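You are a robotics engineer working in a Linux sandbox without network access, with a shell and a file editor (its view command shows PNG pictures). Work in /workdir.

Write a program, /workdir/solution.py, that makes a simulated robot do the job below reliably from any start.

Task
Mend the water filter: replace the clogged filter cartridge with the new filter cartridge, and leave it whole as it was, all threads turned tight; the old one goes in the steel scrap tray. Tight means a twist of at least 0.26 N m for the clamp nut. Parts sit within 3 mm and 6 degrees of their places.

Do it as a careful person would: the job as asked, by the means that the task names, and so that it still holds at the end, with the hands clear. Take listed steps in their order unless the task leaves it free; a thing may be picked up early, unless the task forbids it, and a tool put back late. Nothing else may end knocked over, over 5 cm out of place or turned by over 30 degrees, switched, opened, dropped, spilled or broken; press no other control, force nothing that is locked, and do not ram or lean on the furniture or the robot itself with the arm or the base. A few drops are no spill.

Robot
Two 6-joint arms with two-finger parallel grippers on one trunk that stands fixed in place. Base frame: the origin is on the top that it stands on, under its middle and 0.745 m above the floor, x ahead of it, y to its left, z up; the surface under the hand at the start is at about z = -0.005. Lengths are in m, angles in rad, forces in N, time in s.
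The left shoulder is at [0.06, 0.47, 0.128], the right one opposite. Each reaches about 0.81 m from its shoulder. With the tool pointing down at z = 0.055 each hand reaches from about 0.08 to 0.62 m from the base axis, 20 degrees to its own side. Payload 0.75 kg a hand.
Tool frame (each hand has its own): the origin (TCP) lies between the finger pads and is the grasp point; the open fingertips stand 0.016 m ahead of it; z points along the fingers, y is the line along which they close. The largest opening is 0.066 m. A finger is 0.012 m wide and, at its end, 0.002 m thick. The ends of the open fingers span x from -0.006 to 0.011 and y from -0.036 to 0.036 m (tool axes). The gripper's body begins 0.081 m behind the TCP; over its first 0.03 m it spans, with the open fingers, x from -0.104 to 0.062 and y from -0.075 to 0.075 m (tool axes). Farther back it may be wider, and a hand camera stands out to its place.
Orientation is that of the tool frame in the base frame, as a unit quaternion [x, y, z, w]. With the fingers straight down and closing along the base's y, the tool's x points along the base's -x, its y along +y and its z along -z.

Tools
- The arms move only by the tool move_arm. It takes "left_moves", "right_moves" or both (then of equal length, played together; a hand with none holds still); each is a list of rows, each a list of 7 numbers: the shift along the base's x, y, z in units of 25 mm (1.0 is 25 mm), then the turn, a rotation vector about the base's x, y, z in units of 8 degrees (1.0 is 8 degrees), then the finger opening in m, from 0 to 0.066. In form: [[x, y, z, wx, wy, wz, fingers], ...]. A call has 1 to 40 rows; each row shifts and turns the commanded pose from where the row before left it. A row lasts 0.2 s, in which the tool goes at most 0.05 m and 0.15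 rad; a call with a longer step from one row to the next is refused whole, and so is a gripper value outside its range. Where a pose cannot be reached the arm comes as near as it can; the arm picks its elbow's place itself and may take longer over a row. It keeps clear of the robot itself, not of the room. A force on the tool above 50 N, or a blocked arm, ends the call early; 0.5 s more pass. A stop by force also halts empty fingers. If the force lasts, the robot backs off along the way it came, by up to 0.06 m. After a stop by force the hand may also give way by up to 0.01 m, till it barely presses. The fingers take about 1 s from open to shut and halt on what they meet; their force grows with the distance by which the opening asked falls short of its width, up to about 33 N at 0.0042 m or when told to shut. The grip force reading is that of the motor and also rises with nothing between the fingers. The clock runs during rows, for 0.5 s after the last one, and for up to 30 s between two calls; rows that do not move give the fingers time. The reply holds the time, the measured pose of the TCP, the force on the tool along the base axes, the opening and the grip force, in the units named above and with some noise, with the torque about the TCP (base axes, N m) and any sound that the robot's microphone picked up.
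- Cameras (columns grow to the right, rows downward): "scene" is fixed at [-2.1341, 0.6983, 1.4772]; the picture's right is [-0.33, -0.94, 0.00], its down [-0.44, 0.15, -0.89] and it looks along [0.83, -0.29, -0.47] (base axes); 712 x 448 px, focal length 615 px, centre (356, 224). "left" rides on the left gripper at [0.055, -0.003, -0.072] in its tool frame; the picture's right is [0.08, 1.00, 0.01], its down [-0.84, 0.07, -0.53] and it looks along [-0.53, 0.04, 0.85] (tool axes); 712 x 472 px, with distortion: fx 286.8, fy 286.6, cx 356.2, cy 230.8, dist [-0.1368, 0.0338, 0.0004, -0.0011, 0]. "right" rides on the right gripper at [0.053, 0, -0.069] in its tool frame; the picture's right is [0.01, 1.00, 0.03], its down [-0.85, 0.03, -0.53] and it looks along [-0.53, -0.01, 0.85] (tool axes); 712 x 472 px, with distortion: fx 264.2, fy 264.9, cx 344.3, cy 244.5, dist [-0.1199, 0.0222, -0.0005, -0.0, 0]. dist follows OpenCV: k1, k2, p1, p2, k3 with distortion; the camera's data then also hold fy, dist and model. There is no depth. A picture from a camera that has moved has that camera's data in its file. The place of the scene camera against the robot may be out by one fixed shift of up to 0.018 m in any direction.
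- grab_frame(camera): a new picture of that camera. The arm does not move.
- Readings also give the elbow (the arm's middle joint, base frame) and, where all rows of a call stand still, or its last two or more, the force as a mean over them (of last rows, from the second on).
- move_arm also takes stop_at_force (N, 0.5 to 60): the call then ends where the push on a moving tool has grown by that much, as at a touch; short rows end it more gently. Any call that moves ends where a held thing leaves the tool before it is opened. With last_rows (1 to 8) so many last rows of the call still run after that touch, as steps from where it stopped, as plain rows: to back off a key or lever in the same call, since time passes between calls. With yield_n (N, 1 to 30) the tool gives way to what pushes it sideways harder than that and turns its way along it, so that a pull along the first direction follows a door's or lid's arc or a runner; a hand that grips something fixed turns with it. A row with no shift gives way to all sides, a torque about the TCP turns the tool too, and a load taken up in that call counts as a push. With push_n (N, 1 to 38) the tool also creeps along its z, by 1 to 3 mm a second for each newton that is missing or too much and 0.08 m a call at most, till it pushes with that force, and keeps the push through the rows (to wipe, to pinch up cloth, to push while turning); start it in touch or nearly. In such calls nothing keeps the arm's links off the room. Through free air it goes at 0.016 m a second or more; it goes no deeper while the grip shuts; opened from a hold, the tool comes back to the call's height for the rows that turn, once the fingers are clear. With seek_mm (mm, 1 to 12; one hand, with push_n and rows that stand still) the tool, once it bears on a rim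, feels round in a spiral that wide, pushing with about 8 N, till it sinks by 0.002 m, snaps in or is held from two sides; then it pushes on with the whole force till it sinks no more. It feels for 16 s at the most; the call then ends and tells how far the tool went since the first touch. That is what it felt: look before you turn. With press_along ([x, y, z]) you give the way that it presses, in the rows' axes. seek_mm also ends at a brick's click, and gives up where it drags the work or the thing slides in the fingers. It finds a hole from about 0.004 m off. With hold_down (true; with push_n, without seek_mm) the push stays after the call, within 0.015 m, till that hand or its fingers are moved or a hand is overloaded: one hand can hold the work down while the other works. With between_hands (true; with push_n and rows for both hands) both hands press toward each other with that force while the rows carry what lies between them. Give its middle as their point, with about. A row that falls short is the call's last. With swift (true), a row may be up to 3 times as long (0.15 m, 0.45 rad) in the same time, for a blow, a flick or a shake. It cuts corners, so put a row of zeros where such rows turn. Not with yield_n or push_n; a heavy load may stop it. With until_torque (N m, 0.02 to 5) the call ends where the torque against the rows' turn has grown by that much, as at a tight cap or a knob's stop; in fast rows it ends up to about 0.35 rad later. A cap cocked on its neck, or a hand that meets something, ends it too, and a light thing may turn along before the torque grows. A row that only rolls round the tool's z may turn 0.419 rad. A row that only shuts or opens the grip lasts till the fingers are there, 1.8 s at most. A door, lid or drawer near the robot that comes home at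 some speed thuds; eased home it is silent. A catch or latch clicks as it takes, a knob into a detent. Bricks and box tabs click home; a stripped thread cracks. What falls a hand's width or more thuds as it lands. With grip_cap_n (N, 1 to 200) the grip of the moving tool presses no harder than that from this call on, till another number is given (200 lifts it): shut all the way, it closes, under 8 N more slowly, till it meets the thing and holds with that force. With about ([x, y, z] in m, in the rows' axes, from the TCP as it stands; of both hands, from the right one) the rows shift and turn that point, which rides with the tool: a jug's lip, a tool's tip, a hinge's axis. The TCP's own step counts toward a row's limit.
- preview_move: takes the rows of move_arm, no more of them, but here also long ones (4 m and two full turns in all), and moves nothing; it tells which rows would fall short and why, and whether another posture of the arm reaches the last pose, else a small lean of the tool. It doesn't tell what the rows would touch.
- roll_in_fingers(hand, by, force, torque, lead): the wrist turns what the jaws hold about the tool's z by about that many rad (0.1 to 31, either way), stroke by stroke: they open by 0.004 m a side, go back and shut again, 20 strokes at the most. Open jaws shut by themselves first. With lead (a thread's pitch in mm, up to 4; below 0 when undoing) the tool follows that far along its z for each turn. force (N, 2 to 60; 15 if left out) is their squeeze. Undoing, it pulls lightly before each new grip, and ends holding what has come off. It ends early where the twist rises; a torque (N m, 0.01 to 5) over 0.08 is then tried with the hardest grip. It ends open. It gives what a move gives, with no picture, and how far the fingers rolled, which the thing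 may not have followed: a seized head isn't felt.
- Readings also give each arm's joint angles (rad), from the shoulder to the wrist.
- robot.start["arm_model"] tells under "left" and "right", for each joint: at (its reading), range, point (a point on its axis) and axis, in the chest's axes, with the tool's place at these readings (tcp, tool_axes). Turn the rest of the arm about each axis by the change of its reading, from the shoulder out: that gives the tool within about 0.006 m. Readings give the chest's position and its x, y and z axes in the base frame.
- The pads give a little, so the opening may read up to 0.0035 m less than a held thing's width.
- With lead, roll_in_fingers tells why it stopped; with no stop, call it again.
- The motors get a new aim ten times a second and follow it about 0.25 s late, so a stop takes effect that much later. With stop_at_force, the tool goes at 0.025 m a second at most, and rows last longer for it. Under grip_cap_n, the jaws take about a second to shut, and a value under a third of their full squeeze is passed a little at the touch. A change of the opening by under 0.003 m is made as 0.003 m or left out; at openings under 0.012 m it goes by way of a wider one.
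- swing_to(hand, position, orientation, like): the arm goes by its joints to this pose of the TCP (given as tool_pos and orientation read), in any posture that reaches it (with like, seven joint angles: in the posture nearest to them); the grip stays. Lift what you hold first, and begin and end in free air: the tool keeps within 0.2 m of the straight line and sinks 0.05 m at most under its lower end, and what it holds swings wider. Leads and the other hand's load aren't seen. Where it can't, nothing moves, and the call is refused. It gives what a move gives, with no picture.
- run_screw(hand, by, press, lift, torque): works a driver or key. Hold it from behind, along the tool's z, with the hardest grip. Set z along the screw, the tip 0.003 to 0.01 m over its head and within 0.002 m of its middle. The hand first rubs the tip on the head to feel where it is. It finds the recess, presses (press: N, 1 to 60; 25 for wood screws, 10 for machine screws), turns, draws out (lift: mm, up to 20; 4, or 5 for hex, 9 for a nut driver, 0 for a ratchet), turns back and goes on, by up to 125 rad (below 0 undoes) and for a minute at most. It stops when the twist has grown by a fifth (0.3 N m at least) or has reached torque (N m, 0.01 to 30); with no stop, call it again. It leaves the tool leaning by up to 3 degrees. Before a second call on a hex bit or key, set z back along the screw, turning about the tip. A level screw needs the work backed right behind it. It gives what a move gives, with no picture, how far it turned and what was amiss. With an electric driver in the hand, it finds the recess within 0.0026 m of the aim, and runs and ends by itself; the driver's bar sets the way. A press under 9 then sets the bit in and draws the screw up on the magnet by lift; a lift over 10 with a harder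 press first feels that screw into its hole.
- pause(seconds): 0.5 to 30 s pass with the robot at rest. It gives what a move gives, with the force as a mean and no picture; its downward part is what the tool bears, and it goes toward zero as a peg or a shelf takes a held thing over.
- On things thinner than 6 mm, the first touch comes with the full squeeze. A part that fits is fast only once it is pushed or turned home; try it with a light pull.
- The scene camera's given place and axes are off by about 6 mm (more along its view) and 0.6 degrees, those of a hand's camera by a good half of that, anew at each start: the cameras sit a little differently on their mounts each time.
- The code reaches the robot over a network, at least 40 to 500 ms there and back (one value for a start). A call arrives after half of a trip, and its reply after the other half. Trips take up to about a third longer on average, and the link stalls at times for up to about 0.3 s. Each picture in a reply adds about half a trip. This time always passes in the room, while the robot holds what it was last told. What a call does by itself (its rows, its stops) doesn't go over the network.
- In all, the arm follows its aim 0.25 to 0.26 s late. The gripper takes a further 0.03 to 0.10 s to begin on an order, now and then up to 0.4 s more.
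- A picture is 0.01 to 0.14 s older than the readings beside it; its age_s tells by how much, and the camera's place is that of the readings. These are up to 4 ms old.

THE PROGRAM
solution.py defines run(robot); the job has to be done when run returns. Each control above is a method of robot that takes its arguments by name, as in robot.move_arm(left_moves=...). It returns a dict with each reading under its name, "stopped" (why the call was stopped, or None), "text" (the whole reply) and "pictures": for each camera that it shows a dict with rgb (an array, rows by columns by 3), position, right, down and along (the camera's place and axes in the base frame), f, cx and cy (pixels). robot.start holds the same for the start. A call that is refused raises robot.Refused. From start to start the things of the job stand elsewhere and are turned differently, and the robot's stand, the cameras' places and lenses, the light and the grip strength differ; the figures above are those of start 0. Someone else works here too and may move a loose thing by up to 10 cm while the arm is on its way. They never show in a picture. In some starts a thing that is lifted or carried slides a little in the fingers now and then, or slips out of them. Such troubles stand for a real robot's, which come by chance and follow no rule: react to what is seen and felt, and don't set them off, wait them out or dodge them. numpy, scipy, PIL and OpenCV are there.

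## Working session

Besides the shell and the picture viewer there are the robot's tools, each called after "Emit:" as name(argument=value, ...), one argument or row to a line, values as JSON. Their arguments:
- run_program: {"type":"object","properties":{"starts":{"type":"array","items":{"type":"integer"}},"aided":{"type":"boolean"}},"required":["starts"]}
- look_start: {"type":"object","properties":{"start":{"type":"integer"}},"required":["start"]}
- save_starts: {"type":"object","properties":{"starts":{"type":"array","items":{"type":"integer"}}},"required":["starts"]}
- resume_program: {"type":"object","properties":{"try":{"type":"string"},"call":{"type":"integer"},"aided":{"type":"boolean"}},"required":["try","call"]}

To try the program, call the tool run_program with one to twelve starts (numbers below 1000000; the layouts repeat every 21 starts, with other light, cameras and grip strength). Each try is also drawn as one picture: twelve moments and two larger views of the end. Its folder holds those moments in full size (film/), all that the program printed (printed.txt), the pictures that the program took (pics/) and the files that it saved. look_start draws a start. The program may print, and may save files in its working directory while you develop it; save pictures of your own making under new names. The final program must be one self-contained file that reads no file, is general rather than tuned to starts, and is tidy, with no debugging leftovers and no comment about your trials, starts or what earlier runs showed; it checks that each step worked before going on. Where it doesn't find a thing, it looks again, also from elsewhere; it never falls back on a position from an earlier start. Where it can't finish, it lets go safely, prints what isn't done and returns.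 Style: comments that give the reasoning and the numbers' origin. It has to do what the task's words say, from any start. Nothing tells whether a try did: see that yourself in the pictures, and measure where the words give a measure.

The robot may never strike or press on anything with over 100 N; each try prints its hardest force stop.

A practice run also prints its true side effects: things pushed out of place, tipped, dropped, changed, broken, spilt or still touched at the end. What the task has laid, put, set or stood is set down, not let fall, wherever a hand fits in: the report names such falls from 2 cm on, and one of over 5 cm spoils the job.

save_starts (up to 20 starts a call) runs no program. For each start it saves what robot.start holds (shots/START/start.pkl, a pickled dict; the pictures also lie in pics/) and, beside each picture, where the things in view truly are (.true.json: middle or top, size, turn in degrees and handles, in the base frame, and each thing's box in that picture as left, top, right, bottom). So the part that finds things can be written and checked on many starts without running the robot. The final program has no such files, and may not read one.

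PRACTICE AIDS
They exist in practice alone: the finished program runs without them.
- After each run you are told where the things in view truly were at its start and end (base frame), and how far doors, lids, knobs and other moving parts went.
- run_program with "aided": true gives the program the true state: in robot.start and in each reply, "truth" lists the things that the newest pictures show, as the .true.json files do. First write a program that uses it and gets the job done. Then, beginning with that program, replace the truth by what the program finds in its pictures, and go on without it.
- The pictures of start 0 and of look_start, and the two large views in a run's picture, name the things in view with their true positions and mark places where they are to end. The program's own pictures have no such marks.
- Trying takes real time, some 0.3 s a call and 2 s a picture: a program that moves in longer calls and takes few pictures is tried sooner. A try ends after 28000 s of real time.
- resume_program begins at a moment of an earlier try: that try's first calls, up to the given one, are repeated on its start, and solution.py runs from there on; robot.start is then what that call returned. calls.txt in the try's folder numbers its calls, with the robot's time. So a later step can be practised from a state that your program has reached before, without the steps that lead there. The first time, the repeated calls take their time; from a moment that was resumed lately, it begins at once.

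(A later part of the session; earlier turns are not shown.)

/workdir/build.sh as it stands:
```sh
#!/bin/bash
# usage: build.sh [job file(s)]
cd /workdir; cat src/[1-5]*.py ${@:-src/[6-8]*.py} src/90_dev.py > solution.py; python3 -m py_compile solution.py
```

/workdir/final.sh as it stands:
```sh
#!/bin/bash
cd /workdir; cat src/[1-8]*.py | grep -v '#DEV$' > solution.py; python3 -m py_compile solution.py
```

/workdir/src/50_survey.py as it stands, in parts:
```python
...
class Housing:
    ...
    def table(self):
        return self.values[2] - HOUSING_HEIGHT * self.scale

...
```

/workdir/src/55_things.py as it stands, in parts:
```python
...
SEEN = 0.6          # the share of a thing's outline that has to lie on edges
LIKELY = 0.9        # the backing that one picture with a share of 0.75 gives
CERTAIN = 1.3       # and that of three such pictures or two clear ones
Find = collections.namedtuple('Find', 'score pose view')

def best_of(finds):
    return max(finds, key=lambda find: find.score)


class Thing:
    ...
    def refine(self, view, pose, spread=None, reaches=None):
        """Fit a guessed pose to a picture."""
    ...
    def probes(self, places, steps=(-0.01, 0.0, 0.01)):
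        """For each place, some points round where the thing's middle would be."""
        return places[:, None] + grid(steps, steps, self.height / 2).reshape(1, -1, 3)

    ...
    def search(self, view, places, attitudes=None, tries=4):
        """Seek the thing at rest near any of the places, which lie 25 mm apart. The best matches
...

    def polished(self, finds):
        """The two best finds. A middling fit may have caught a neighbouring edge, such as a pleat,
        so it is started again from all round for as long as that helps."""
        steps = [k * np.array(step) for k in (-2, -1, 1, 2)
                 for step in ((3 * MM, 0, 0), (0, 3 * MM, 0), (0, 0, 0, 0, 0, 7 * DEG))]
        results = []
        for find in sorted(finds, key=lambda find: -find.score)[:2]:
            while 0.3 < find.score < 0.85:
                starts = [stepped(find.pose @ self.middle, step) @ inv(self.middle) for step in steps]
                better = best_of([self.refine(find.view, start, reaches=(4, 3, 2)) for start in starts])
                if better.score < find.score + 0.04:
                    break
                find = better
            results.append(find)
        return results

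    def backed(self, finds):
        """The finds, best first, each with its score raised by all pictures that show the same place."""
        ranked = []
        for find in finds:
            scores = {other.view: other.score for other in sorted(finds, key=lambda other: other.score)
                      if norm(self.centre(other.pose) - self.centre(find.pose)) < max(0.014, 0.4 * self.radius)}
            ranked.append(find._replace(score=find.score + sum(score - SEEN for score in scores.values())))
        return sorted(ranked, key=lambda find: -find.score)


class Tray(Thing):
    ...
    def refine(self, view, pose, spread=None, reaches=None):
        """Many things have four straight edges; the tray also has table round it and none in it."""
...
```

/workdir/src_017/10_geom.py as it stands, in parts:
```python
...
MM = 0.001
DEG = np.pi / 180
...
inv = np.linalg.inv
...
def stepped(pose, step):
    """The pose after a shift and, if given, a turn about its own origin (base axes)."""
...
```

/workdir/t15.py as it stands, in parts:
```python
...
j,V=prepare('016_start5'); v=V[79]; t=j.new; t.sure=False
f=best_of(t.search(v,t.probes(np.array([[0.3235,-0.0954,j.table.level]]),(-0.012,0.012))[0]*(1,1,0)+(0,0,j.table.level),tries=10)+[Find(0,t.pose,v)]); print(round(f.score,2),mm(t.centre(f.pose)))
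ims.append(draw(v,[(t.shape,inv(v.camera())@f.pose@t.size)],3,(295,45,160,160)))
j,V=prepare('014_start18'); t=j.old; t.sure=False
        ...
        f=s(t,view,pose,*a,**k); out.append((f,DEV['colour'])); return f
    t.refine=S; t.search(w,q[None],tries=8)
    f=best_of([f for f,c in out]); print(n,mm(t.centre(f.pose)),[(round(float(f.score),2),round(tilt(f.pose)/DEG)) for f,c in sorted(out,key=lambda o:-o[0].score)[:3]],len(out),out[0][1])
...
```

```bash
cd /workdir && sed -n 330,700p src/70_job.py
```

```text
        foot = (arm.pose @ arm.held)[2, 3]
        goal = carry(self.housing.pose, (0, 0, ROD_LENGTH))[2] if off_rod else foot
        arm.shift((0, 0, goal - foot + self.HOVER - arm.lag[2]))
        self.check_hold(arm)

    def meeting(self, giver):
        """The poses in which the giver offers its part, top first, and the other hand takes it: they
        lean toward each other by half its slant each, with the two pairs of fingers at right angles."""
        taker, slant = self.other(giver), giver.slant
        offer = tool_pose(self.MEETING, np.sign(slant) * giver.sign * np.pi / 2, -slant / 2)
        return offer, frame(turn=(0, 0, np.sign(slant) * taker.sign * np.pi / 2)) @ inv(giver.part.hold)

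    def pass_over(self, giver):
        """Right a part that is held on its side or upside down: the other hand takes it by its top."""
        taker, part, slant = self.other(giver), giver.part, giver.slant
        offer, take = self.meeting(giver)
        for arm in (taker, giver):
            self.travel(arm, self.lookout(arm, -1))
        try:
            giver.swing(offer)
            self.check_hold(giver)
            if abs(wrapped(giver.slant - slant)) > 20 * DEG:        # it lies otherwise than was thought
                return
            part.pose, taker.fingers = giver.pose @ giver.held, OPEN
            way, rise = -part.pose[:3, 2], part.height - part.tips
            taker.swing(stepped(part.pose @ take, -(rise + 0.08) * way))
            taker.go(stepped(part.pose @ take, -(rise + 0.02) * way))
            view = taker.look()
            guesses = [stepped(part.pose, ahead * MM * way) @ part.size for ahead in (-6, 0, 6)]
            poses = [part.pose] + [swung @ inv(part.size) for _, _, swung in view.slide(part.shape, guesses, 20)]
            find = best_of([part.refine(view, pose, part.OFFERED, (4, 3, 2)) for pose in poses])
            log('  PASS', part.name, round(giver.slant / DEG), round(find.score, 2), mm((find.pose - part.pose)[:3, 3]), (gap(find.pose, part.pose)[3:] / DEG).round(1), giver.joints, taker.joints); show(part, find)  #DEV
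            if find.score > SEEN:
                part.pose = stepped(part.pose, part.centre(find.pose) - part.centre())
            taker.fingers = min(2 * part.radius + 0.016, OPEN)
            taker.trim(stepped(part.pose @ take, -(rise + 4 * MM) * way), 1.2 * MM, 1.2 * MM)
            if taker.sink(part.pose @ take, 4 * MM, way, 3 * TOUCH) > 4 * MM:     # sideways, friction reads higher
                raise Mishap('the fingers did not get round the %s' % part.name)
            taker.seize(part, part.width)
            giver.part = None
        finally:
            empty = giver if taker.part else taker
            empty.grip(OPEN)
            empty.shift(-0.08 * empty.pose[:3, 2])
            for arm in (empty, self.other(empty)):
                arm.swing(self.lookout(arm, -1))
        self.check_hold(taker)

    def free_place(self, arm, handing_over=False):
        """A bare place near the filter with room for this hand's part, and for the other hand if that is to take it."""
        table, part, choices = self.table, arm.part, []
        table.update(but=part)
        roomy = table.space > part.radius + 0.012
        for place, space in zip(table.places(roomy, 4), table.space[::4, ::4][roomy[::4, ::4]]):
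            distance = norm(place[:2] - self.housing.pose[:2, 3])
            # Nearer to a shoulder than 0.22 m, the elbow folds up.
            shoulder = min(norm(place[:2] - hand.shoulder[:2]) for hand in self.arms)
            if distance > 0.4 or place[0] < 0.03 or shoulder < 0.22 or self.overreach(arm, part, frame(place)) > -0.01:
                continue
            short = self.overreach(self.other(arm), part, frame(place)) + 0.01
            if handing_over and short > self.STRETCH:
                continue
            # Leave the strip that both hands reach free for handing over.
            cost = 40 * max(short, 0) if handing_over else 10 * max(0.14 - short, 0)
            cost += 2 * distance + 2 * max(0.3 - shoulder, 0) + 8 * max(part.radius + 0.045 - space, 0)
            cost += sum(table.best_yaw(hand, place + (0, 0, part.tips + TIPS), min(part.width + 0.02, OPEN), step=30)[0]
                        for hand in (self.arms if handing_over else [arm]))
            choices.append((cost, tuple(place)))
        if not choices:
            raise Trouble('there is no room to put the %s down' % part.name)
        log('  place', part.name, '%.2f' % min(choices)[0], mm(min(choices)[1]), len(choices))  #DEV
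        return frame(min(choices)[1])

    def placing(self, arm, place):
        """The tool's pose that has the held part resting at a place, as nearly upright as the hand may lean."""
        part = arm.part
        pitch = np.clip(-arm.slant, -self.LEAN, self.LEAN) * (abs(arm.slant) < self.TOPPLED)
        self.table.update(but=part)
        position = carry(place, (0, 0, part.tips + TIPS))
        yaw = self.table.best_yaw(arm, position, min(arm.opening + 0.02, OPEN), pitch=pitch)[1]
        corners = carry(tool_pose((0, 0, 0), yaw, pitch) @ arm.held, part.corners)
        return tool_pose(place[:3, 3] - (*corners.mean(0)[:2], corners[:, 2].min()), yaw, pitch)

    def set_down(self, arm, place):
        part = arm.part
        first = self.placing(arm, place)
        self.travel(arm, above(first, self.HOVER + 0.01))
        self.check_hold(arm)
        goal = self.placing(arm, place)
        if norm(gap(goal, first)[3:]) > 5 * DEG:
            arm.go(above(goal, self.HOVER + 0.01))
        arm.trim(above(goal, 0.012), 3 * MM, 4 * MM)
        if arm.sink(above(goal, -0.008), 3 * MM) > 0.014:
            self.lift(arm, False)
            self.table.taken |= self.table.relief(part.shape, place @ part.size) > 0
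            raise Mishap('something is in the way of the %s' % part.name)
        self.let_go(arm)

    def let_go(self, arm):
        """Open, rise clear, and see that the part stands where it was put."""
        part = arm.part
        part.pose = arm.pose @ arm.held
        log('  let go', part.name, mm(part.pose[:3, 3]), 'table', mm(self.table.level))  #DEV
        top = carry(part.pose, part.corners)[:, 2].max()
        if self.is_on_rod(part):
            top = carry(self.housing.pose, (0, 0, ROD_LENGTH))[2]
        arm.release()
        arm.shift((0, 0, top + TIPS + self.HOVER - arm.pose[2, 3] - arm.lag[2]))
        self.locate(arm, part)

    def put_away(self, arm):
        if arm.part:
            self.set_down(arm, self.free_place(arm))

    def fetch(self, arm, part):
        """Get a part upright and square into this hand, by way of the other one if need be."""
        other, handed_over = self.other(arm), False
        for _ in range(14):
            holder = arm if arm.part else other
            if part.lost and not self.is_on_rod(part):
                self.seek(part)
            elif holder.part is None:
                hands = (arm, other) if tilt(part.pose) < self.TOPPLED else (other, arm)
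                shorts = [max(self.overreach(hand, part, part.pose), 0) for hand in hands]
                if min(shorts) > self.STRETCH + 0.02:
                    raise Trouble('the %s is out of reach' % part.name)
                self.pick(hands[0 if handed_over and shorts[0] < self.STRETCH else np.argmin(shorts)], part)
            elif abs(holder.slant) > self.TOPPLED:
                self.pass_over(holder)
            elif holder is other:
                self.set_down(other, self.free_place(other, True))
                handed_over = True
            elif abs(arm.slant) > self.SQUARE or not part.sure:
                self.put_away(arm)
            else:
                return
        raise Mishap('the %s could not be taken' % part.name)

    def park(self, part):
        self.fetch(self.worker, part)
        self.put_away(self.worker)

    def scrap(self, part):
        """Stand a part in the middle of the tray, which is looked at before and after."""
        tray = self.tray
        for _ in range(3):
            arm = min((self.worker, self.helper),
                      key=lambda hand: max(self.overreach(hand, part, above(tray.pose, 0.05)), 0))
            self.fetch(arm, part)
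            expected = tray.centre()
            self.travel(arm, self.viewpoint(arm, expected, 70, 0.06))
            self.locate(arm, tray)
            if norm(tray.centre() - expected) < 0.03:
                break
        self.set_down(arm, frame((*tray.pose[:2, 3], self.table.level + 4 * MM)))
        self.travel(arm, self.viewpoint(arm, tray.centre(), 70, 0.06))
        self.locate(arm, tray)
        if not tray.holds(part):
            raise Mishap('the %s is not in the tray' % part.name)

    # ---- work on the rod

    def threading(self, foot):
        """The tool's pose that has the held part's foot at this height on the rod."""
        return self.tool_for(self.on_rod(foot), self.rod_yaw, self.worker.held)

    def work_down(self, seat):
        """Lower the held part. Where it catches on an edge, stir it under light pressure till it drops;
        once the rod is through it, only rocking moves its foot. The joints' friction swallows about 3 mm."""
        arm, radius, highest = self.worker, 0, np.inf
        while radius < 7 * MM:
            arm.sink(self.threading(seat + 9 * MM))
            left = arm.sink(self.threading(seat - 3 * MM), 2 * MM) - 3 * MM
            if left < 3 * MM:
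                return True
            log('  STIR', mm(radius), 'left', mm(left))  #DEV
            if left < highest - 2.5 * MM:
                self.check_hold(arm)        # it may only have slid in the fingers
                radius, highest = 3.5 * MM, left
            else:
                through = seat + left + arm.part.bore_at < ROD_LENGTH * self.housing.scale - 5 * MM
                arm.ease(TOUCH + 1)
                arm.stir(0 if through else radius, radius / 0.1 if through else 0)
                radius += MM
        return False

    def thread_on(self, part, seat):
        """Bring a part over the rod and down to that height."""
        arm, rod = self.worker, ROD_LENGTH * self.housing.scale
        self.fetch(arm, part)
        self.travel(arm, self.threading(rod + self.HOVER))
        self.check_hold(arm)
        if part.bore_at:
            arm.trim(self.threading(rod - 0.015), 1.5 * MM, 4 * MM)
            arm.sink(self.threading(rod - part.bore_at + 0.012))
        if arm.pressed() < TOUCH:
            arm.trim(self.threading(rod - part.bore_at + 3 * MM))
        if not self.work_down(seat):
            self.lift(arm, True)
            raise Mishap('the %s did not go down the rod' % part.name)

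    def mount(self, part):
        self.thread_on(part, part.seat)
        self.let_go(self.worker)
        self.check_seat(part)

    def check_seat(self, part):
        """Touch has told that it went home; see that it stayed. A picture tells heights to about 2 mm."""
        log('MOUNTED', part.name, mm(self.foot(part) - part.seat))  #DEV
        if not self.is_on_rod(part) or abs(self.foot(part) - part.seat) > 4.5 * MM:
            raise Mishap('the %s is not in its seat' % part.name)

    def over_nut(self):
        nut = self.nut
        return self.tool_for(self.on_rod(nut.seat + nut.height + self.HOVER), self.rod_yaw, nut.hold)

    def look_at_nut(self):
        self.travel(self.worker, self.over_nut())
        self.locate(self.worker, self.nut)

    def regrip_nut(self, foot, wrist_turn):
        """Open, wind the wrist back, and shut again with the last joint's axis on the rod's."""
        arm, nut = self.worker, self.nut
        arm.grip(nut.width + 0.016)
        arm.roll(wrist_turn - arm.wrist_turn(arm.pose))
        arm.trim(self.tool_for(self.on_rod(foot), heading(arm.pose), nut.hold), MM, 2 * MM)
        arm.grip(0)
        if abs(arm.opening - nut.width + 2 * MM) > 4 * MM:      # the pads give, and sink between its lobes
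            raise Mishap('the fingers missed the nut')

    def undo_nut(self):
        """Turn the nut off stroke by stroke. Once it should be free, a light pull tells whether it is."""
        arm, nut, swing = self.worker, self.nut, self.SWING
        if self.is_on_rod(nut):
            self.look_at_nut()
        if arm.part or not self.is_on_rod(nut):
            return
        foot, free = self.foot(nut), self.THREAD_START * self.housing.scale
        for _ in range(self.STROKES):
            self.regrip_nut(min(foot, free), -swing)
            arm.roll(2 * swing)
            foot += self.PITCH * swing / np.pi
            nut.pose = self.on_rod(min(foot, free))
            log('  stroke', mm(foot), 'twist %.2f' % arm.twist, arm.force, mm(arm.opening), 'z', mm(arm.pose[2, 3]))  #DEV
            if foot > free:
                before, pull = arm.pose, 0.016 - arm.lag[2]     # 6 mm more than the joints' friction swallows
                arm.shift((0, 0, pull), 4 * MM)
                log('  pull', mm(arm.pose[2, 3] - before[2, 3]), arm.force)  #DEV
                if arm.pose[2, 3] - before[2, 3] > 4 * MM:
                    arm.part, arm.held = nut, nut.hold
                    self.lift(arm, True)
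                    return
                arm.shift((0, 0, -pull))
        raise Mishap('the nut did not come off')

    def wind_up(self):
        """Turn the seated nut on in small steps. The twist is read at rest, where the wrist's friction
        adds up to 0.1 N m. The aim is twice what is asked; less will do if the pads begin to slide."""
        self.twist = 0
        for _ in range(14):
            self.worker.roll(-0.06)
            self.twist = max(self.twist, self.worker.twist)
            log('  wind %.2f' % self.worker.twist)  #DEV
            if self.twist > 2 * self.TIGHT + 0.05:
                break
        return self.twist > self.TIGHT + 0.13

    def tighten_nut(self):
        """Set the nut on the thread, run it down under light pressure till the twist rises, and wind it up."""
        arm, nut, swing = self.worker, self.nut, self.SWING
        foot, stopped = self.THREAD_START * self.housing.scale, False
        self.undo_nut()                     # where it went on badly, begin afresh
        self.thread_on(nut, foot + self.PITCH / 2)      # it rests higher or lower as the threads happen to meet
        arm.release()
        for _ in range(self.STROKES):
            nut.pose, nut.sure = self.on_rod(foot), True
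            self.regrip_nut(foot, swing)
            if stopped and self.wind_up():
                break
            arm.sink(above(arm.pose, -4 * MM))
            angle = arm.wrist_turn(arm.pose) + swing
            stopped = arm.roll(-angle, 0.14, until_torque=0.2)      # twice the wrist's friction
            foot = max(foot - self.PITCH * angle / (2 * np.pi), nut.seat)
            log('  stroke', mm(foot), 'twist %.2f' % arm.twist, arm.force, mm(arm.opening), 'z', mm(arm.pose[2, 3]))  #DEV
        else:
            raise Mishap('the nut did not get tight')
        arm.release()
        arm.shift((0, 0, nut.height + self.HOVER))
        self.attempt(self.look_at_nut)
        self.check_seat(nut)

    # ---- the whole of it

    def back_off(self, arm):
        """Open an empty hand and raise it clear of whatever it was at."""
        if not arm.part:
            arm.grip(max(arm.fingers, arm.opening + 0.016))
            arm.shift((0, 0, np.clip(0.3 - arm.pose[2, 3], 0, 0.06)))
            arm.fingers = OPEN

    def attempt(self, step, *parts):
        """Each step begins from wherever its part is, so after a mishap it is simply taken again."""
        for count in range(6):
            log('=====', step.__name__, [getattr(p, 'name', '') for p in parts]); DEV['step'](step.__name__, [p for p in parts if isinstance(p, Thing)], count)  #DEV
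            try:
                if count:
                    self.back_off(self.active)
                return step(*parts)
            except Mishap as mishap:
                log('MISHAP', mishap)  #DEV
                reason = mishap
        raise Trouble(reason)

    def work(self):
        self.survey()
        self.take_stock()
        if DEV.get('survey'): return  #DEV
        if DEV.get('test'): return DEV['test'](self)  #DEV
        self.travel(self.worker, self.over_nut())
        self.housing.add_views([self.worker.look()])
        # The filter goes together in the leaflet's order, and comes apart in the reverse of it.
        covers = [self.baffle, self.bowl, self.collar]
        steps = [('undo the clamp nut', self.undo_nut),
                 *(('take off the ' + part.name, self.park, part) for part in [self.nut] + covers[::-1]),
                 ('put the clogged cartridge in the tray', self.scrap, self.old),
                 *(('fit the ' + part.name, self.mount, part) for part in [self.new] + covers),
                 ('turn the clamp nut tight', self.tighten_nut)]
        self.to_do = [words for words, *_ in steps]
        for _, step, *parts in steps:
            self.attempt(step, *parts)
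            self.to_do.pop(0)

    def clear_hands(self):
        """Set down whatever is still held, and leave the hands open and high."""
        for arm in self.arms:
            with contextlib.suppress(Trouble, self.robot.Refused):
                self.attempt(self.put_away, arm)
        if self.active:
            with contextlib.suppress(Trouble, self.robot.Refused):
                self.attempt(self.back_off, self.active)
                self.attempt(self.travel, self.active, self.lookout(self.active, -1))


def run(robot):
    job = Job(robot)
    DEV['state']['job'] = job  #DEV
    try:
        job.work()
        print('The filter is mended; the clamp nut bore a twist of %.2f N m.' % job.twist)
    except Exception as reason:         # whatever went wrong, the hands still have to be cleared
        log(traceback.format_exc())  #DEV
        print('Stopped: %s. Not done: %s.' % (reason, '; '.join(job.to_do)))
    job.clear_hands()
```

```bash
cd /workdir && python3 - <<'E'
import re
p='src/55_things.py'
s=open(p).read()
a=s.index('    def polished'); b=s.index('    def backed')
s=s[:a]+'''    def polished(self, finds):
        """The three best finds. A middling fit may have caught a neighbouring edge, such as a pleat, so it
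        is started again from all round for as long as that helps. So many tries also raise a false
        find's score; hence the result counts only if it is a clear one."""
        steps = [k * np.array(step) for k in (-2, -1, 1, 2)
                 for step in ((3 * MM, 0, 0), (0, 3 * MM, 0), (0, 0, 0, 0, 0, 7 * DEG))]
        results = []
        for first in sorted(finds, key=lambda find: -find.score)[:3]:
            find = first
            while 0.3 < find.score < 0.85:
                starts = [stepped(find.pose @ self.middle, step) @ inv(self.middle) for step in steps]
                better = best_of([self.refine(find.view, start, reaches=(4, 3, 2)) for start in starts])
                if better.score < find.score + 0.04:
                    break
                find = better
            results.append(find if find.score > CLEAR else first)
        return results

'''+s[b:]
s=s.replace('''LIKELY = 0.9        # the backing that one picture with a share of 0.75 gives
CERTAIN = 1.3       # and that of three such pictures or two clear ones
''','''CLEAR = 0.75        # a share that other things' edges seldom make up
LIKELY = 0.9        # the backing that one clear picture gives
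CERTAIN = 1.3       # and that of three such pictures or two nearly perfect ones
''')
open(p,'w').write(s)
p='t15.py'
s=open(p).read()
s=s.replace("f=best_of(t.search(v,t.probes(np.array([[0.3235,-0.0954,j.table.level]]),(-0.012,0.012))[0]*(1,1,0)+(0,0,j.table.level),tries=10)+","f=best_of(t.polished(t.search(v,t.probes(np.array([[0.3235,-0.0954,j.table.level]]),(-0.012,0.012))[0]*(1,1,0)+(0,0,j.table.level),tries=10))+")
s=s.replace("t.refine=S; t.search(w,q[None],tries=8)","t.refine=S; t.polished(t.search(w,q[None],tries=8))")
open(p,'w').write(s)
E
./build.sh && time python3 t15.py; cat src/90_dev.py; ls runs | tr '\n' ' '
```

```text
0.92 [325.4 -93.8  19.3]
263_left [291.2  70.5  22.4] [(0.95, 90), (0.94, 90), (0.46, 89)] 44 [47.  25.5 16.5]
310_right [296.4  56.1  22.4] [(0.9, 91), (0.72, 92), (0.7, 92)] 68 [18.5  7.5  5. ]
246_left [291.3  78.2  15.5] [(0.81, 90), (0.78, 89), (0.78, 87)] 80 [52.5 29.  17. ]
248_left [294.6  71.4  19.8] [(0.9, 90), (0.65, 42), (0.63, 6)] 44 [47. 25. 14.]
251_left [288.7  59.4  13. ] [(0.86, 97), (0.84, 98), (0.82, 98)] 56 [42.5 22.  13.5]
def extra(r): return {k: v for k, v in r.items() if not k.startswith(('left_', 'right_', 'chest', 'left joints', 'right joints', 'head')) and not k.startswith('stop') and k not in ('text', 'time', 'truth', 'pictures', 'stopped')}  #DEV
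def truth(*names):  #DEV
    return ' | '.join('%s %s tilt %s yaw %s' % (t['name'], t.get('centre'), t.get('tilt'), t['yaw']) for t in DEV['truth'] or [] if 'centre' in t and any(n == t['name'] or (n in t['name'] and ' ' not in n) for n in names))  #DEV
class Spy:  #DEV
    def __init__(s, robot): s.r = robot; s.start = robot.start; s.Refused = robot.Refused; DEV['truth'] = robot.start.get('truth')  #DEV
    def __getattr__(s, name):  #DEV
        if name.startswith('__') or name == 'r': raise AttributeError(name)  #DEV
        def call(**k):  #DEV
            r = getattr(s.r, name)(**k); DEV['calls'] += name != 'preview_move'; DEV['t'] = r.get('time', DEV['t']); DEV['truth'] = r.get('truth', DEV['truth'])  #DEV
            if name == "move_arm" and extra(r): log('   >', name, r['stopped'], extra(r))  #DEV
            return r  #DEV
        return call  #DEV
    def __getstate__(s): return {}  #DEV
def keep(v):  #DEV
    w = View.__new__(View); w.__dict__.update({k: x for k, x in v.__dict__.items() if k not in ('rgb', 'blocked')}); w.truth = DEV['truth']; w.call = DEV['calls']; w.errors = v.arm.errors.copy(); w.fits = v.fits = []; v.index = len(DEV['views']); DEV['views'].append(w)  #DEV
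def show(thing, f): f.view.fits.append((thing.shape, inv(f.view.camera()) @ f.pose @ thing.size))  #DEV
DEV.setdefault('step', lambda *a: 0)  #DEV
_run = run  #DEV
def run(robot):  #DEV
    t0 = time.process_time()  #DEV
    try: _run(Spy(robot))  #DEV
    except Exception: log(traceback.format_exc()); print(traceback.format_exc().splitlines()[-1][:150])  #DEV
    log('cpu', time.process_time() - t0)  #DEV
    open('log.txt', 'w').write('\n'.join(DEV['log']) + '\n')  #DEV
    import io, sys  #DEV
    class P(pickle.Pickler):  #DEV
        def persistent_id(s, o): return 'V%d' % o.index if type(o) is View and 'rgb' in o.__dict__ else 'fn' if type(o).__name__ == 'function' and o.__name__ == '<lambda>' else o.__name__ if isinstance(o, type) and globals().get(o.__name__) is o and o.__name__ != 'Rotation' else None  #DEV
    with open('dev.pkl', 'wb') as f: P(f, 4).dump(dict(views=DEV['views'], state=DEV['state']))  #DEV
002_start0 003_start0 003_start1 003_start7 004_start1 005_start19 005_start2 005_start3 005_start4 005_start5 005_start8 006_start2 007_start0 007_start11 007_start16 007_start17 007_start4 007_start9 008_start0 008_start11 008_start17 008_start19 008_start2 008_start9 009_start0 009_start1 009_start10 009_start11 009_start12 009_start13 009_start3 009_start4 009_start5 009_start6 009_start7 009_start8 010_start0 010_start1 010_start11 010_start3 010_start7 010_start8 011_start1 012_start0 012_start1 012_start11 012_start3 012_start7 012_start8 013_start10 013_start2 013_start4 013_start5 013_start6 013_start9 014_start1 014_start11 014_start12 014_start13 014_start14 014_start15 014_start16 014_start17 014_start18 014_start3 014_start7 014_start8 015_start21 015_start23 015_start25 015_start26 015_start27 015_start30 015_start31 015_start40 015_start43 015_start49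 015_start50 015_start53 016_start10 016_start2 016_start4 016_start5 016_start6 016_start9 017_start101 017_start102 017_start103 017_start105 017_start106 017_start107 017_start108 017_start109 017_start110 017_start111 017_start20 017_start41 
real	0m6.048s
user	0m6.030s
sys	0m0.174s
```

```bash
cd /workdir && time python3 t16.py $(ls runs | grep -E '^01[36]_') 2>&1 | tail -30
```

```text
013_start2 27 clamp nut 0.82 -> 0.85 off 4 (4, 1, 0)
013_start2 41 filter bo 0.7 -> 0.81 off [] ([], 81, [])
013_start2 48 filter bo 0.69 -> 0.68 off [] ([], 84, [])
013_start4 34 clamp nut 0.83 -> 0.84 off 8 (7, 1, 0)
013_start4 55 filter bo 0.8 -> 0.59 off 9 False
013_start6 86 clogged c 0.82 -> 0.82 off 4 (4, 1, 0)
013_start9 43 filter bo 0.65 -> 0.7 off 235 (273, 3, 90)
016_start2 86 clogged c 0.81 -> 0.81 off [] ([], 1, [])
016_start2 93 new cartr 0.84 -> 0.84 off 3 (2, 0, 0)
016_start5 79 new cartr 0.59 -> 0.91 off 4 (4, 90, 90)
016_start9 54 clamp nut 0.77 -> 0.78 off 156 (778, 101, 0)
016_start9 132 clamp nut 0.75 -> 0.85 off 116 (747, 90, 0)
016_start9 133 clamp nut 0.45 -> 0.62 off 114 (763, 1, 0)
real	0m29.142s
user	0m28.759s
sys	0m0.445s
```

```bash
cd /workdir && ./final.sh && awk 'length>120' solution.py | wc -l && cp solution.py final_v2.py && ./build.sh
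```

```text
0
```

Emit:
run_program(
  starts=[102,112,113,114,115,116,117,118,119,120,121,122],
)

```text
start 102: the program ran to its end; ended at 989 s after 564 calls; force stops 0; side effects: none; picture: runs/018_start102/film.png
truly, at the start (base frame, m): filter cartridge middle [0.103, -0.077, 0.028], turned -97.0 degrees; baffle disc middle [0.139, 0.164, 0.113], turned -88.0 degrees; filter bowl middle [0.139, 0.164, 0.087], turned -88.0 degrees; sealing collar middle [0.139, 0.164, 0.134], turned -88.0 degrees; clamp nut middle [0.139, 0.164, 0.152], turned 136.0 degrees; clogged filter cartridge middle [0.139, 0.164, 0.076], turned -88.0 degrees; steel scrap tray top [0.21, -0.155, 0.003], turned 69.0 degrees; leaflet middle [0.476, -0.376, 0.138], turned -84.0 degrees; pre-wax gel bottle middle [0.269, -0.631, 0.053], turned -32.0 degrees
truly, at the end (base frame, m): filter cartridge middle [0.139, 0.164, 0.076], turned -126.0 degrees; baffle disc middle [0.138, 0.164, 0.113], turned -87.0 degrees; filter bowl middle [0.139, 0.165, 0.087], turned -89.0 degrees; clamp nut middle [0.139, 0.164, 0.151], turned -136.0 degrees; clogged filter cartridge middle [0.207, -0.156, 0.032], turned -44.0 degrees; steel scrap tray top [0.21, -0.155, 0.003], turned 69.0 degrees; steel scrap tray middle [0.21, -0.155, 0.013], turned 69.0 degrees; leaflet middle [0.476, -0.376, 0.138], turned -84.0 degrees
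The filter is mended; the clamp nut bore a twist of 0.72 N m.

start 112: the program ran to its end; ended at 342 s after 139 calls; force stops 6, the hardest at 72 N; side effects: cool seal is still touched; picture: runs/018_start112/film.png
truly, at the start (base frame, m): filter cartridge middle [0.182, -0.17, 0.025], turned 83.0 degrees; baffle disc middle [0.208, 0.102, 0.111], turned -96.0 degrees; filter bowl middle [0.208, 0.102, 0.085], turned -96.0 degrees; sealing collar middle [0.208, 0.102, 0.133], turned -96.0 degrees; clamp nut middle [0.208, 0.102, 0.152], turned 49.0 degrees; clogged filter cartridge middle [0.208, 0.102, 0.074], turned -96.0 degrees; steel scrap tray top [0.216, -0.341, -0.001], turned -110.0 degrees; strip box middle [0.432, 0.153, 0.095], turned 20.0 degrees; after-wax oil bottle middle [0.317, 0.279, 0.049], turned 47.0 degrees; steel scrap tray middle [0.216, -0.341, 0.009], turned -110.0 degrees; leaflet middle [0.4, -0.498, 0.133], turned -95.0 degrees
truly, at the end (base frame, m): filter cartridge middle [0.182, -0.17, 0.025], turned 83.0 degrees; baffle disc middle [0.208, 0.102, 0.111], turned -96.0 degrees; filter bowl middle [0.208, 0.102, 0.085], turned -96.0 degrees; sealing collar middle [0.213, 0.292, 0.333], turned -97.0 degrees; clamp nut middle [0.448, 0.263, 0.006], turned -22.0 degrees; clogged filter cartridge middle [0.208, 0.102, 0.074], turned -96.0 degrees; steel scrap tray top [0.216, -0.341, -0.001], turned -110.0 degrees; after-wax oil bottle middle [0.317, 0.279, 0.049], turned 47.0 degrees; steel scrap tray middle [0.216, -0.341, 0.009], turned -110.0 degrees; strip box middle [0.438, 0.144, 0.095], turned 17.0 degrees; leaflet middle [0.4, -0.498, 0.133], turned -95.0 degrees
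Stopped: the left hand fell short of its aim. Not done: take off the sealing collar; take off the filter bowl; take off the baffle disc; put the clogged cartridge in the tray; fit the new cartridge; fit the baffle disc; fit the filter bowl; fit the sealing collar; turn the clamp nut tight.

start 113: the program ran to its end; ended at 1192 s after 613 calls; force stops 0; side effects: none; picture: runs/018_start113/film.png
truly, at the start (base frame, m): filter cartridge middle [0.182, -0.064, 0.025], turned 60.0 degrees; baffle disc middle [0.122, 0.112, 0.103], turned -83.0 degrees; filter bowl middle [0.122, 0.112, 0.079], turned -83.0 degrees; clamp nut middle [0.122, 0.112, 0.139], turned 26.0 degrees; clogged filter cartridge middle [0.122, 0.112, 0.069], turned -83.0 degrees; steel scrap tray top [0.054, -0.173, 0.002], turned -72.0 degrees; cream tube middle [0.23, -0.292, 0.083], turned 136.0 degrees; steel scrap tray middle [0.054, -0.173, 0.014], turned -72.0 degrees; leaflet middle [0.442, -0.362, 0.136], turned -103.0 degrees
truly, at the end (base frame, m): filter cartridge middle [0.123, 0.113, 0.069], turned 30.0 degrees; baffle disc middle [0.122, 0.113, 0.103], turned -82.0 degrees; filter bowl middle [0.123, 0.112, 0.079], turned -83.0 degrees; clamp nut middle [0.122, 0.112, 0.138], turned -136.0 degrees; clogged filter cartridge middle [0.055, -0.176, 0.029], turned 7.0 degrees; steel scrap tray top [0.054, -0.173, 0.002], turned -72.0 degrees; cream tube middle [0.23, -0.292, 0.083], turned 136.0 degrees; leaflet middle [0.442, -0.362, 0.136], turned -103.0 degrees; steel scrap tray middle [0.054, -0.173, 0.014], turned -72.0 degrees
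The filter is mended; the clamp nut bore a twist of 0.64 N m.

start 114: the program ran to its end; ended at 964 s after 610 calls; force stops 0; side effects: none; picture: runs/018_start114/film.png
truly, at the start (base frame, m): filter cartridge middle [0.234, -0.2, 0.017], turned -97.0 degrees; baffle disc middle [0.261, 0.074, 0.093], turned -87.0 degrees; filter bowl middle [0.261, 0.074, 0.07], turned -87.0 degrees; sealing collar middle [0.261, 0.074, 0.112], turned -87.0 degrees; clamp nut middle [0.261, 0.074, 0.129], turned 62.0 degrees; clogged filter cartridge middle [0.261, 0.074, 0.06], turned -87.0 degrees; steel scrap tray top [0.216, -0.419, -0.004], turned -68.0 degrees; steel scrap tray middle [0.216, -0.419, 0.006], turned -68.0 degrees; leaflet middle [0.578, -0.372, 0.115], turned -96.0 degrees
truly, at the end (base frame, m): filter cartridge middle [0.261, 0.074, 0.06], turned -82.0 degrees; baffle disc middle [0.261, 0.073, 0.093], turned -82.0 degrees; filter bowl middle [0.261, 0.074, 0.07], turned -87.0 degrees; sealing collar middle [0.261, 0.074, 0.112], turned -87.0 degrees; clamp nut middle [0.261, 0.074, 0.127], turned -30.0 degrees; clogged filter cartridge middle [0.213, -0.418, 0.021], turned -115.0 degrees; steel scrap tray top [0.216, -0.419, -0.004], turned -68.0 degrees; steel scrap tray middle [0.216, -0.419, 0.006], turned -68.0 degrees
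The filter is mended; the clamp nut bore a twist of 0.60 N m.

start 115: the program ran to its end; ended at 877 s after 572 calls; force stops 0; side effects: none; picture: runs/018_start115/film.png
truly, at the start (base frame, m): filter cartridge middle [0.096, -0.022, 0.022], turned -119.0 degrees; baffle disc middle [0.261, 0.079, 0.102], turned -91.0 degrees; filter bowl middle [0.261, 0.079, 0.078], turned -91.0 degrees; sealing collar middle [0.261, 0.079, 0.122], turned -91.0 degrees; clamp nut middle [0.261, 0.079, 0.139], turned 87.0 degrees; clogged filter cartridge middle [0.261, 0.079, 0.067], turned -91.0 degrees; steel scrap tray top [0.213, -0.402, -0.001], turned -80.0 degrees; steel scrap tray middle [0.213, -0.402, 0.01], turned -80.0 degrees
truly, at the end (base frame, m): filter cartridge middle [0.262, 0.079, 0.067], turned -136.0 degrees; baffle disc middle [0.261, 0.08, 0.102], turned -93.0 degrees; filter bowl middle [0.261, 0.08, 0.078], turned -91.0 degrees; sealing collar middle [0.261, 0.08, 0.122], turned -91.0 degrees; clamp nut middle [0.261, 0.079, 0.138], turned -156.0 degrees; clogged filter cartridge middle [0.212, -0.402, 0.026], turned -61.0 degrees; steel scrap tray top [0.214, -0.402, -0.001], turned -80.0 degrees; steel scrap tray middle [0.214, -0.402, 0.01], turned -80.0 degrees; rose wax refill middle [0.188, -0.611, 0.049], turned 122.0 degrees
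The filter is mended; the clamp nut bore a twist of 0.59 N m.

start 116: the program ran to its end; ended at 982 s after 567 calls; force stops 0; side effects: none; picture: runs/018_start116/film.png
truly, at the start (base frame, m): filter cartridge middle [0.122, 0.027, 0.022], turned 82.0 degrees; baffle disc middle [0.23, 0.121, 0.104], turned -97.0 degrees; filter bowl middle [0.23, 0.121, 0.079], turned -97.0 degrees; sealing collar middle [0.23, 0.121, 0.124], turned -97.0 degrees; clamp nut middle [0.23, 0.121, 0.14], turned -96.0 degrees; clogged filter cartridge middle [0.23, 0.121, 0.068], turned -97.0 degrees; steel scrap tray top [0.123, -0.153, -0.001], turned 99.0 degrees; washing-up liquid middle [0.383, 0.263, 0.107], turned 6.0 degrees; lotion tube middle [0.31, -0.071, 0.055], turned -156.0 degrees; steel scrap tray middle [0.123, -0.153, 0.011], turned 99.0 degrees
truly, at the end (base frame, m): filter cartridge middle [0.23, 0.122, 0.068], turned 22.0 degrees; baffle disc middle [0.23, 0.122, 0.104], turned -96.0 degrees; filter bowl middle [0.229, 0.122, 0.079], turned -96.0 degrees; sealing collar middle [0.229, 0.122, 0.124], turned 53.0 degrees; clamp nut middle [0.23, 0.121, 0.14], turned -173.0 degrees; clogged filter cartridge middle [0.125, -0.155, 0.027], turned -20.0 degrees; steel scrap tray top [0.123, -0.153, -0.001], turned 99.0 degrees; washing-up liquid middle [0.383, 0.263, 0.107], turned 6.0 degrees; leaflet middle [0.399, -0.475, 0.125], turned -105.0 degrees; lotion tube middle [0.31, -0.071, 0.055], turned -156.0 degrees; steel scrap tray middle [0.123, -0.153, 0.011], turned 99.0 degrees
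The filter is mended; the clamp nut bore a twist of 0.58 N m.

start 117: the program ran to its end; ended at 929 s after 575 calls; force stops 0; side effects: none; picture: runs/018_start117/film.png
truly, at the start (base frame, m): filter cartridge middle [0.254, 0.124, 0.018], turned 31.0 degrees; filter bowl middle [0.156, 0.119, 0.076], turned -83.0 degrees; clamp nut middle [0.156, 0.119, 0.14], turned 135.0 degrees; clogged filter cartridge middle [0.156, 0.119, 0.065], turned -83.0 degrees; steel scrap tray top [0.116, -0.291, -0.005], turned -50.0 degrees; steel scrap tray middle [0.116, -0.291, 0.006], turned -50.0 degrees; leaflet middle [0.485, -0.366, 0.114], turned -91.0 degrees
truly, at the end (base frame, m): filter cartridge middle [0.156, 0.119, 0.065], turned 16.0 degrees; baffle disc middle [0.155, 0.119, 0.101], turned -82.0 degrees; filter bowl middle [0.156, 0.119, 0.076], turned -39.0 degrees; clamp nut middle [0.156, 0.119, 0.139], turned 80.0 degrees; clogged filter cartridge middle [0.117, -0.286, 0.023], turned -7.0 degrees; steel scrap tray top [0.116, -0.291, -0.005], turned -50.0 degrees; steel scrap tray middle [0.116, -0.291, 0.006], turned -50.0 degrees; leaflet middle [0.485, -0.366, 0.114], turned -91.0 degrees
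The filter is mended; the clamp nut bore a twist of 0.64 N m.

start 118: the program ran to its end; ended at 988 s after 613 calls; force stops 0; side effects: none; picture: runs/018_start118/film.png
truly, at the start (base frame, m): filter cartridge middle [0.182, -0.095, 0.02], turned -47.0 degrees; baffle disc middle [0.249, 0.089, 0.104], turned -92.0 degrees; filter bowl middle [0.249, 0.089, 0.079], turned -92.0 degrees; sealing collar middle [0.249, 0.089, 0.125], turned -92.0 degrees; clamp nut middle [0.249, 0.089, 0.143], turned 163.0 degrees; clogged filter cartridge middle [0.249, 0.089, 0.068], turned -92.0 degrees; steel scrap tray top [0.321, -0.213, -0.004], turned -19.0 degrees; steel scrap tray middle [0.321, -0.213, 0.006], turned -19.0 degrees
truly, at the end (base frame, m): filter cartridge middle [0.25, 0.089, 0.068], turned -105.0 degrees; baffle disc middle [0.249, 0.09, 0.104], turned -93.0 degrees; filter bowl middle [0.249, 0.088, 0.079], turned -93.0 degrees; sealing collar middle [0.249, 0.088, 0.125], turned -93.0 degrees; clamp nut middle [0.249, 0.089, 0.142], turned 98.0 degrees; clogged filter cartridge middle [0.321, -0.217, 0.024], turned -47.0 degrees; steel scrap tray top [0.322, -0.213, -0.004], turned -19.0 degrees; steel scrap tray middle [0.322, -0.213, 0.006], turned -19.0 degrees; leaflet middle [0.536, -0.398, 0.116], turned -90.0 degrees
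The filter is mended; the clamp nut bore a twist of 0.60 N m.

start 119: the program ran to its end; ended at 881 s after 551 calls; force stops 0; side effects: none; picture: runs/018_start119/film.png
truly, at the start (base frame, m): filter cartridge middle [0.24, 0.075, 0.023], turned -50.0 degrees; baffle disc middle [0.125, 0.18, 0.105], turned -84.0 degrees; filter bowl middle [0.125, 0.18, 0.08], turned -84.0 degrees; clamp nut middle [0.125, 0.18, 0.145], turned 173.0 degrees; clogged filter cartridge middle [0.125, 0.18, 0.069], turned -84.0 degrees; washing-up liquid middle [0.293, -0.629, 0.108], turned -62.0 degrees; leaflet middle [0.46, -0.278, 0.12], turned -76.0 degrees
truly, at the end (base frame, m): filter cartridge middle [0.126, 0.179, 0.069], turned -121.0 degrees; baffle disc middle [0.126, 0.179, 0.105], turned -97.0 degrees; filter bowl middle [0.125, 0.18, 0.08], turned -85.0 degrees; clamp nut middle [0.125, 0.18, 0.142], turned -4.0 degrees; clogged filter cartridge middle [0.06, -0.196, 0.027], turned -10.0 degrees; steel scrap tray top [0.058, -0.194, -0.001], turned -92.0 degrees; leaflet middle [0.46, -0.278, 0.12], turned -76.0 degrees; steel scrap tray middle [0.058, -0.194, 0.009], turned -92.0 degrees; washing-up liquid middle [0.293, -0.629, 0.108], turned -62.0 degrees
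The filter is mended; the clamp nut bore a twist of 0.67 N m.

start 120: the program ran to its end; ended at 996 s after 615 calls; force stops 0; side effects: none; picture: runs/018_start120/film.png
truly, at the start (base frame, m): filter cartridge middle [0.068, 0.101, 0.017], turned 121.0 degrees; baffle disc middle [0.199, 0.145, 0.095], turned -86.0 degrees; filter bowl middle [0.199, 0.145, 0.071], turned -86.0 degrees; sealing collar middle [0.199, 0.145, 0.114], turned -86.0 degrees; clamp nut middle [0.199, 0.145, 0.13], turned -86.0 degrees; clogged filter cartridge middle [0.199, 0.145, 0.061], turned -86.0 degrees; steel scrap tray top [0.21, -0.273, -0.006], turned -143.0 degrees; steel scrap tray middle [0.21, -0.273, 0.005], turned -143.0 degrees; leaflet middle [0.502, -0.318, 0.126], turned -69.0 degrees
truly, at the end (base frame, m): filter cartridge middle [0.198, 0.145, 0.061], turned 91.0 degrees; baffle disc middle [0.198, 0.145, 0.095], turned -105.0 degrees; filter bowl middle [0.198, 0.146, 0.071], turned -85.0 degrees; sealing collar middle [0.198, 0.145, 0.114], turned -67.0 degrees; clamp nut middle [0.199, 0.145, 0.13], turned 113.0 degrees; clogged filter cartridge middle [0.205, -0.278, 0.021], turned -72.0 degrees; steel scrap tray top [0.21, -0.273, -0.006], turned -143.0 degrees; steel scrap tray middle [0.21, -0.273, 0.005], turned -143.0 degrees; leaflet middle [0.502, -0.318, 0.126], turned -69.0 degrees
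The filter is mended; the clamp nut bore a twist of 0.61 N m.

start 121: the program ran to its end; ended at 937 s after 549 calls; force stops 0; side effects: none; picture: runs/018_start121/film.png
truly, at the start (base frame, m): filter cartridge middle [0.088, 0.085, 0.021], turned -53.0 degrees; baffle disc middle [0.185, 0.163, 0.099], turned -92.0 degrees; filter bowl middle [0.185, 0.163, 0.076], turned -92.0 degrees; sealing collar middle [0.185, 0.163, 0.119], turned -92.0 degrees; clamp nut middle [0.185, 0.163, 0.136], turned -164.0 degrees; clogged filter cartridge middle [0.185, 0.163, 0.065], turned -92.0 degrees; steel scrap tray top [0.251, -0.11, -0.002], turned 93.0 degrees; leaflet middle [0.459, -0.436, 0.121], turned -84.0 degrees; pre-wax gel bottle middle [0.251, -0.674, 0.049], turned 1.0 degrees
truly, at the end (base frame, m): filter cartridge middle [0.185, 0.162, 0.065], turned -128.0 degrees; baffle disc middle [0.185, 0.163, 0.099], turned -92.0 degrees; filter bowl middle [0.184, 0.163, 0.076], turned -93.0 degrees; sealing collar middle [0.185, 0.163, 0.119], turned -92.0 degrees; clamp nut middle [0.185, 0.163, 0.134], turned -16.0 degrees; clogged filter cartridge middle [0.251, -0.111, 0.025], turned -3.0 degrees; steel scrap tray top [0.251, -0.11, -0.002], turned 93.0 degrees; leaflet middle [0.459, -0.436, 0.121], turned -84.0 degrees; steel scrap tray middle [0.251, -0.11, 0.009], turned 93.0 degrees
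The filter is mended; the clamp nut bore a twist of 0.67 N m.

start 122: the program ran to its end; ended at 1010 s after 592 calls; force stops 0; side effects: none; picture: runs/018_start122/film.png
truly, at the start (base frame, m): filter cartridge middle [0.218, -0.267, 0.027], turned 161.0 degrees; baffle disc middle [0.185, 0.075, 0.114], turned -88.0 degrees; filter bowl middle [0.185, 0.075, 0.088], turned -88.0 degrees; sealing collar middle [0.185, 0.075, 0.136], turned -88.0 degrees; clamp nut middle [0.185, 0.075, 0.153], turned -88.0 degrees; clogged filter cartridge middle [0.185, 0.075, 0.076], turned -88.0 degrees; steel scrap tray top [0.271, -0.391, 0.002], turned -97.0 degrees; body wrap tub middle [0.193, 0.297, 0.058], turned -148.0 degrees; steel scrap tray middle [0.271, -0.391, 0.014], turned -97.0 degrees; leaflet middle [0.544, -0.389, 0.127], turned -98.0 degrees
truly, at the end (base frame, m): filter cartridge middle [0.185, 0.076, 0.076], turned 104.0 degrees; baffle disc middle [0.186, 0.076, 0.114], turned -104.0 degrees; filter bowl middle [0.186, 0.076, 0.088], turned -135.0 degrees; sealing collar middle [0.185, 0.076, 0.136], turned -67.0 degrees; clamp nut middle [0.185, 0.075, 0.153], turned 138.0 degrees; clogged filter cartridge middle [0.27, -0.393, 0.031], turned 0.0 degrees; steel scrap tray top [0.272, -0.392, 0.002], turned -97.0 degrees; body wrap tub middle [0.193, 0.297, 0.058], turned -148.0 degrees; steel scrap tray middle [0.272, -0.392, 0.014], turned -97.0 degrees; leaflet middle [0.544, -0.389, 0.127], turned -98.0 degrees
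The filter is mended; the clamp nut bore a twist of 0.62 N m.
```

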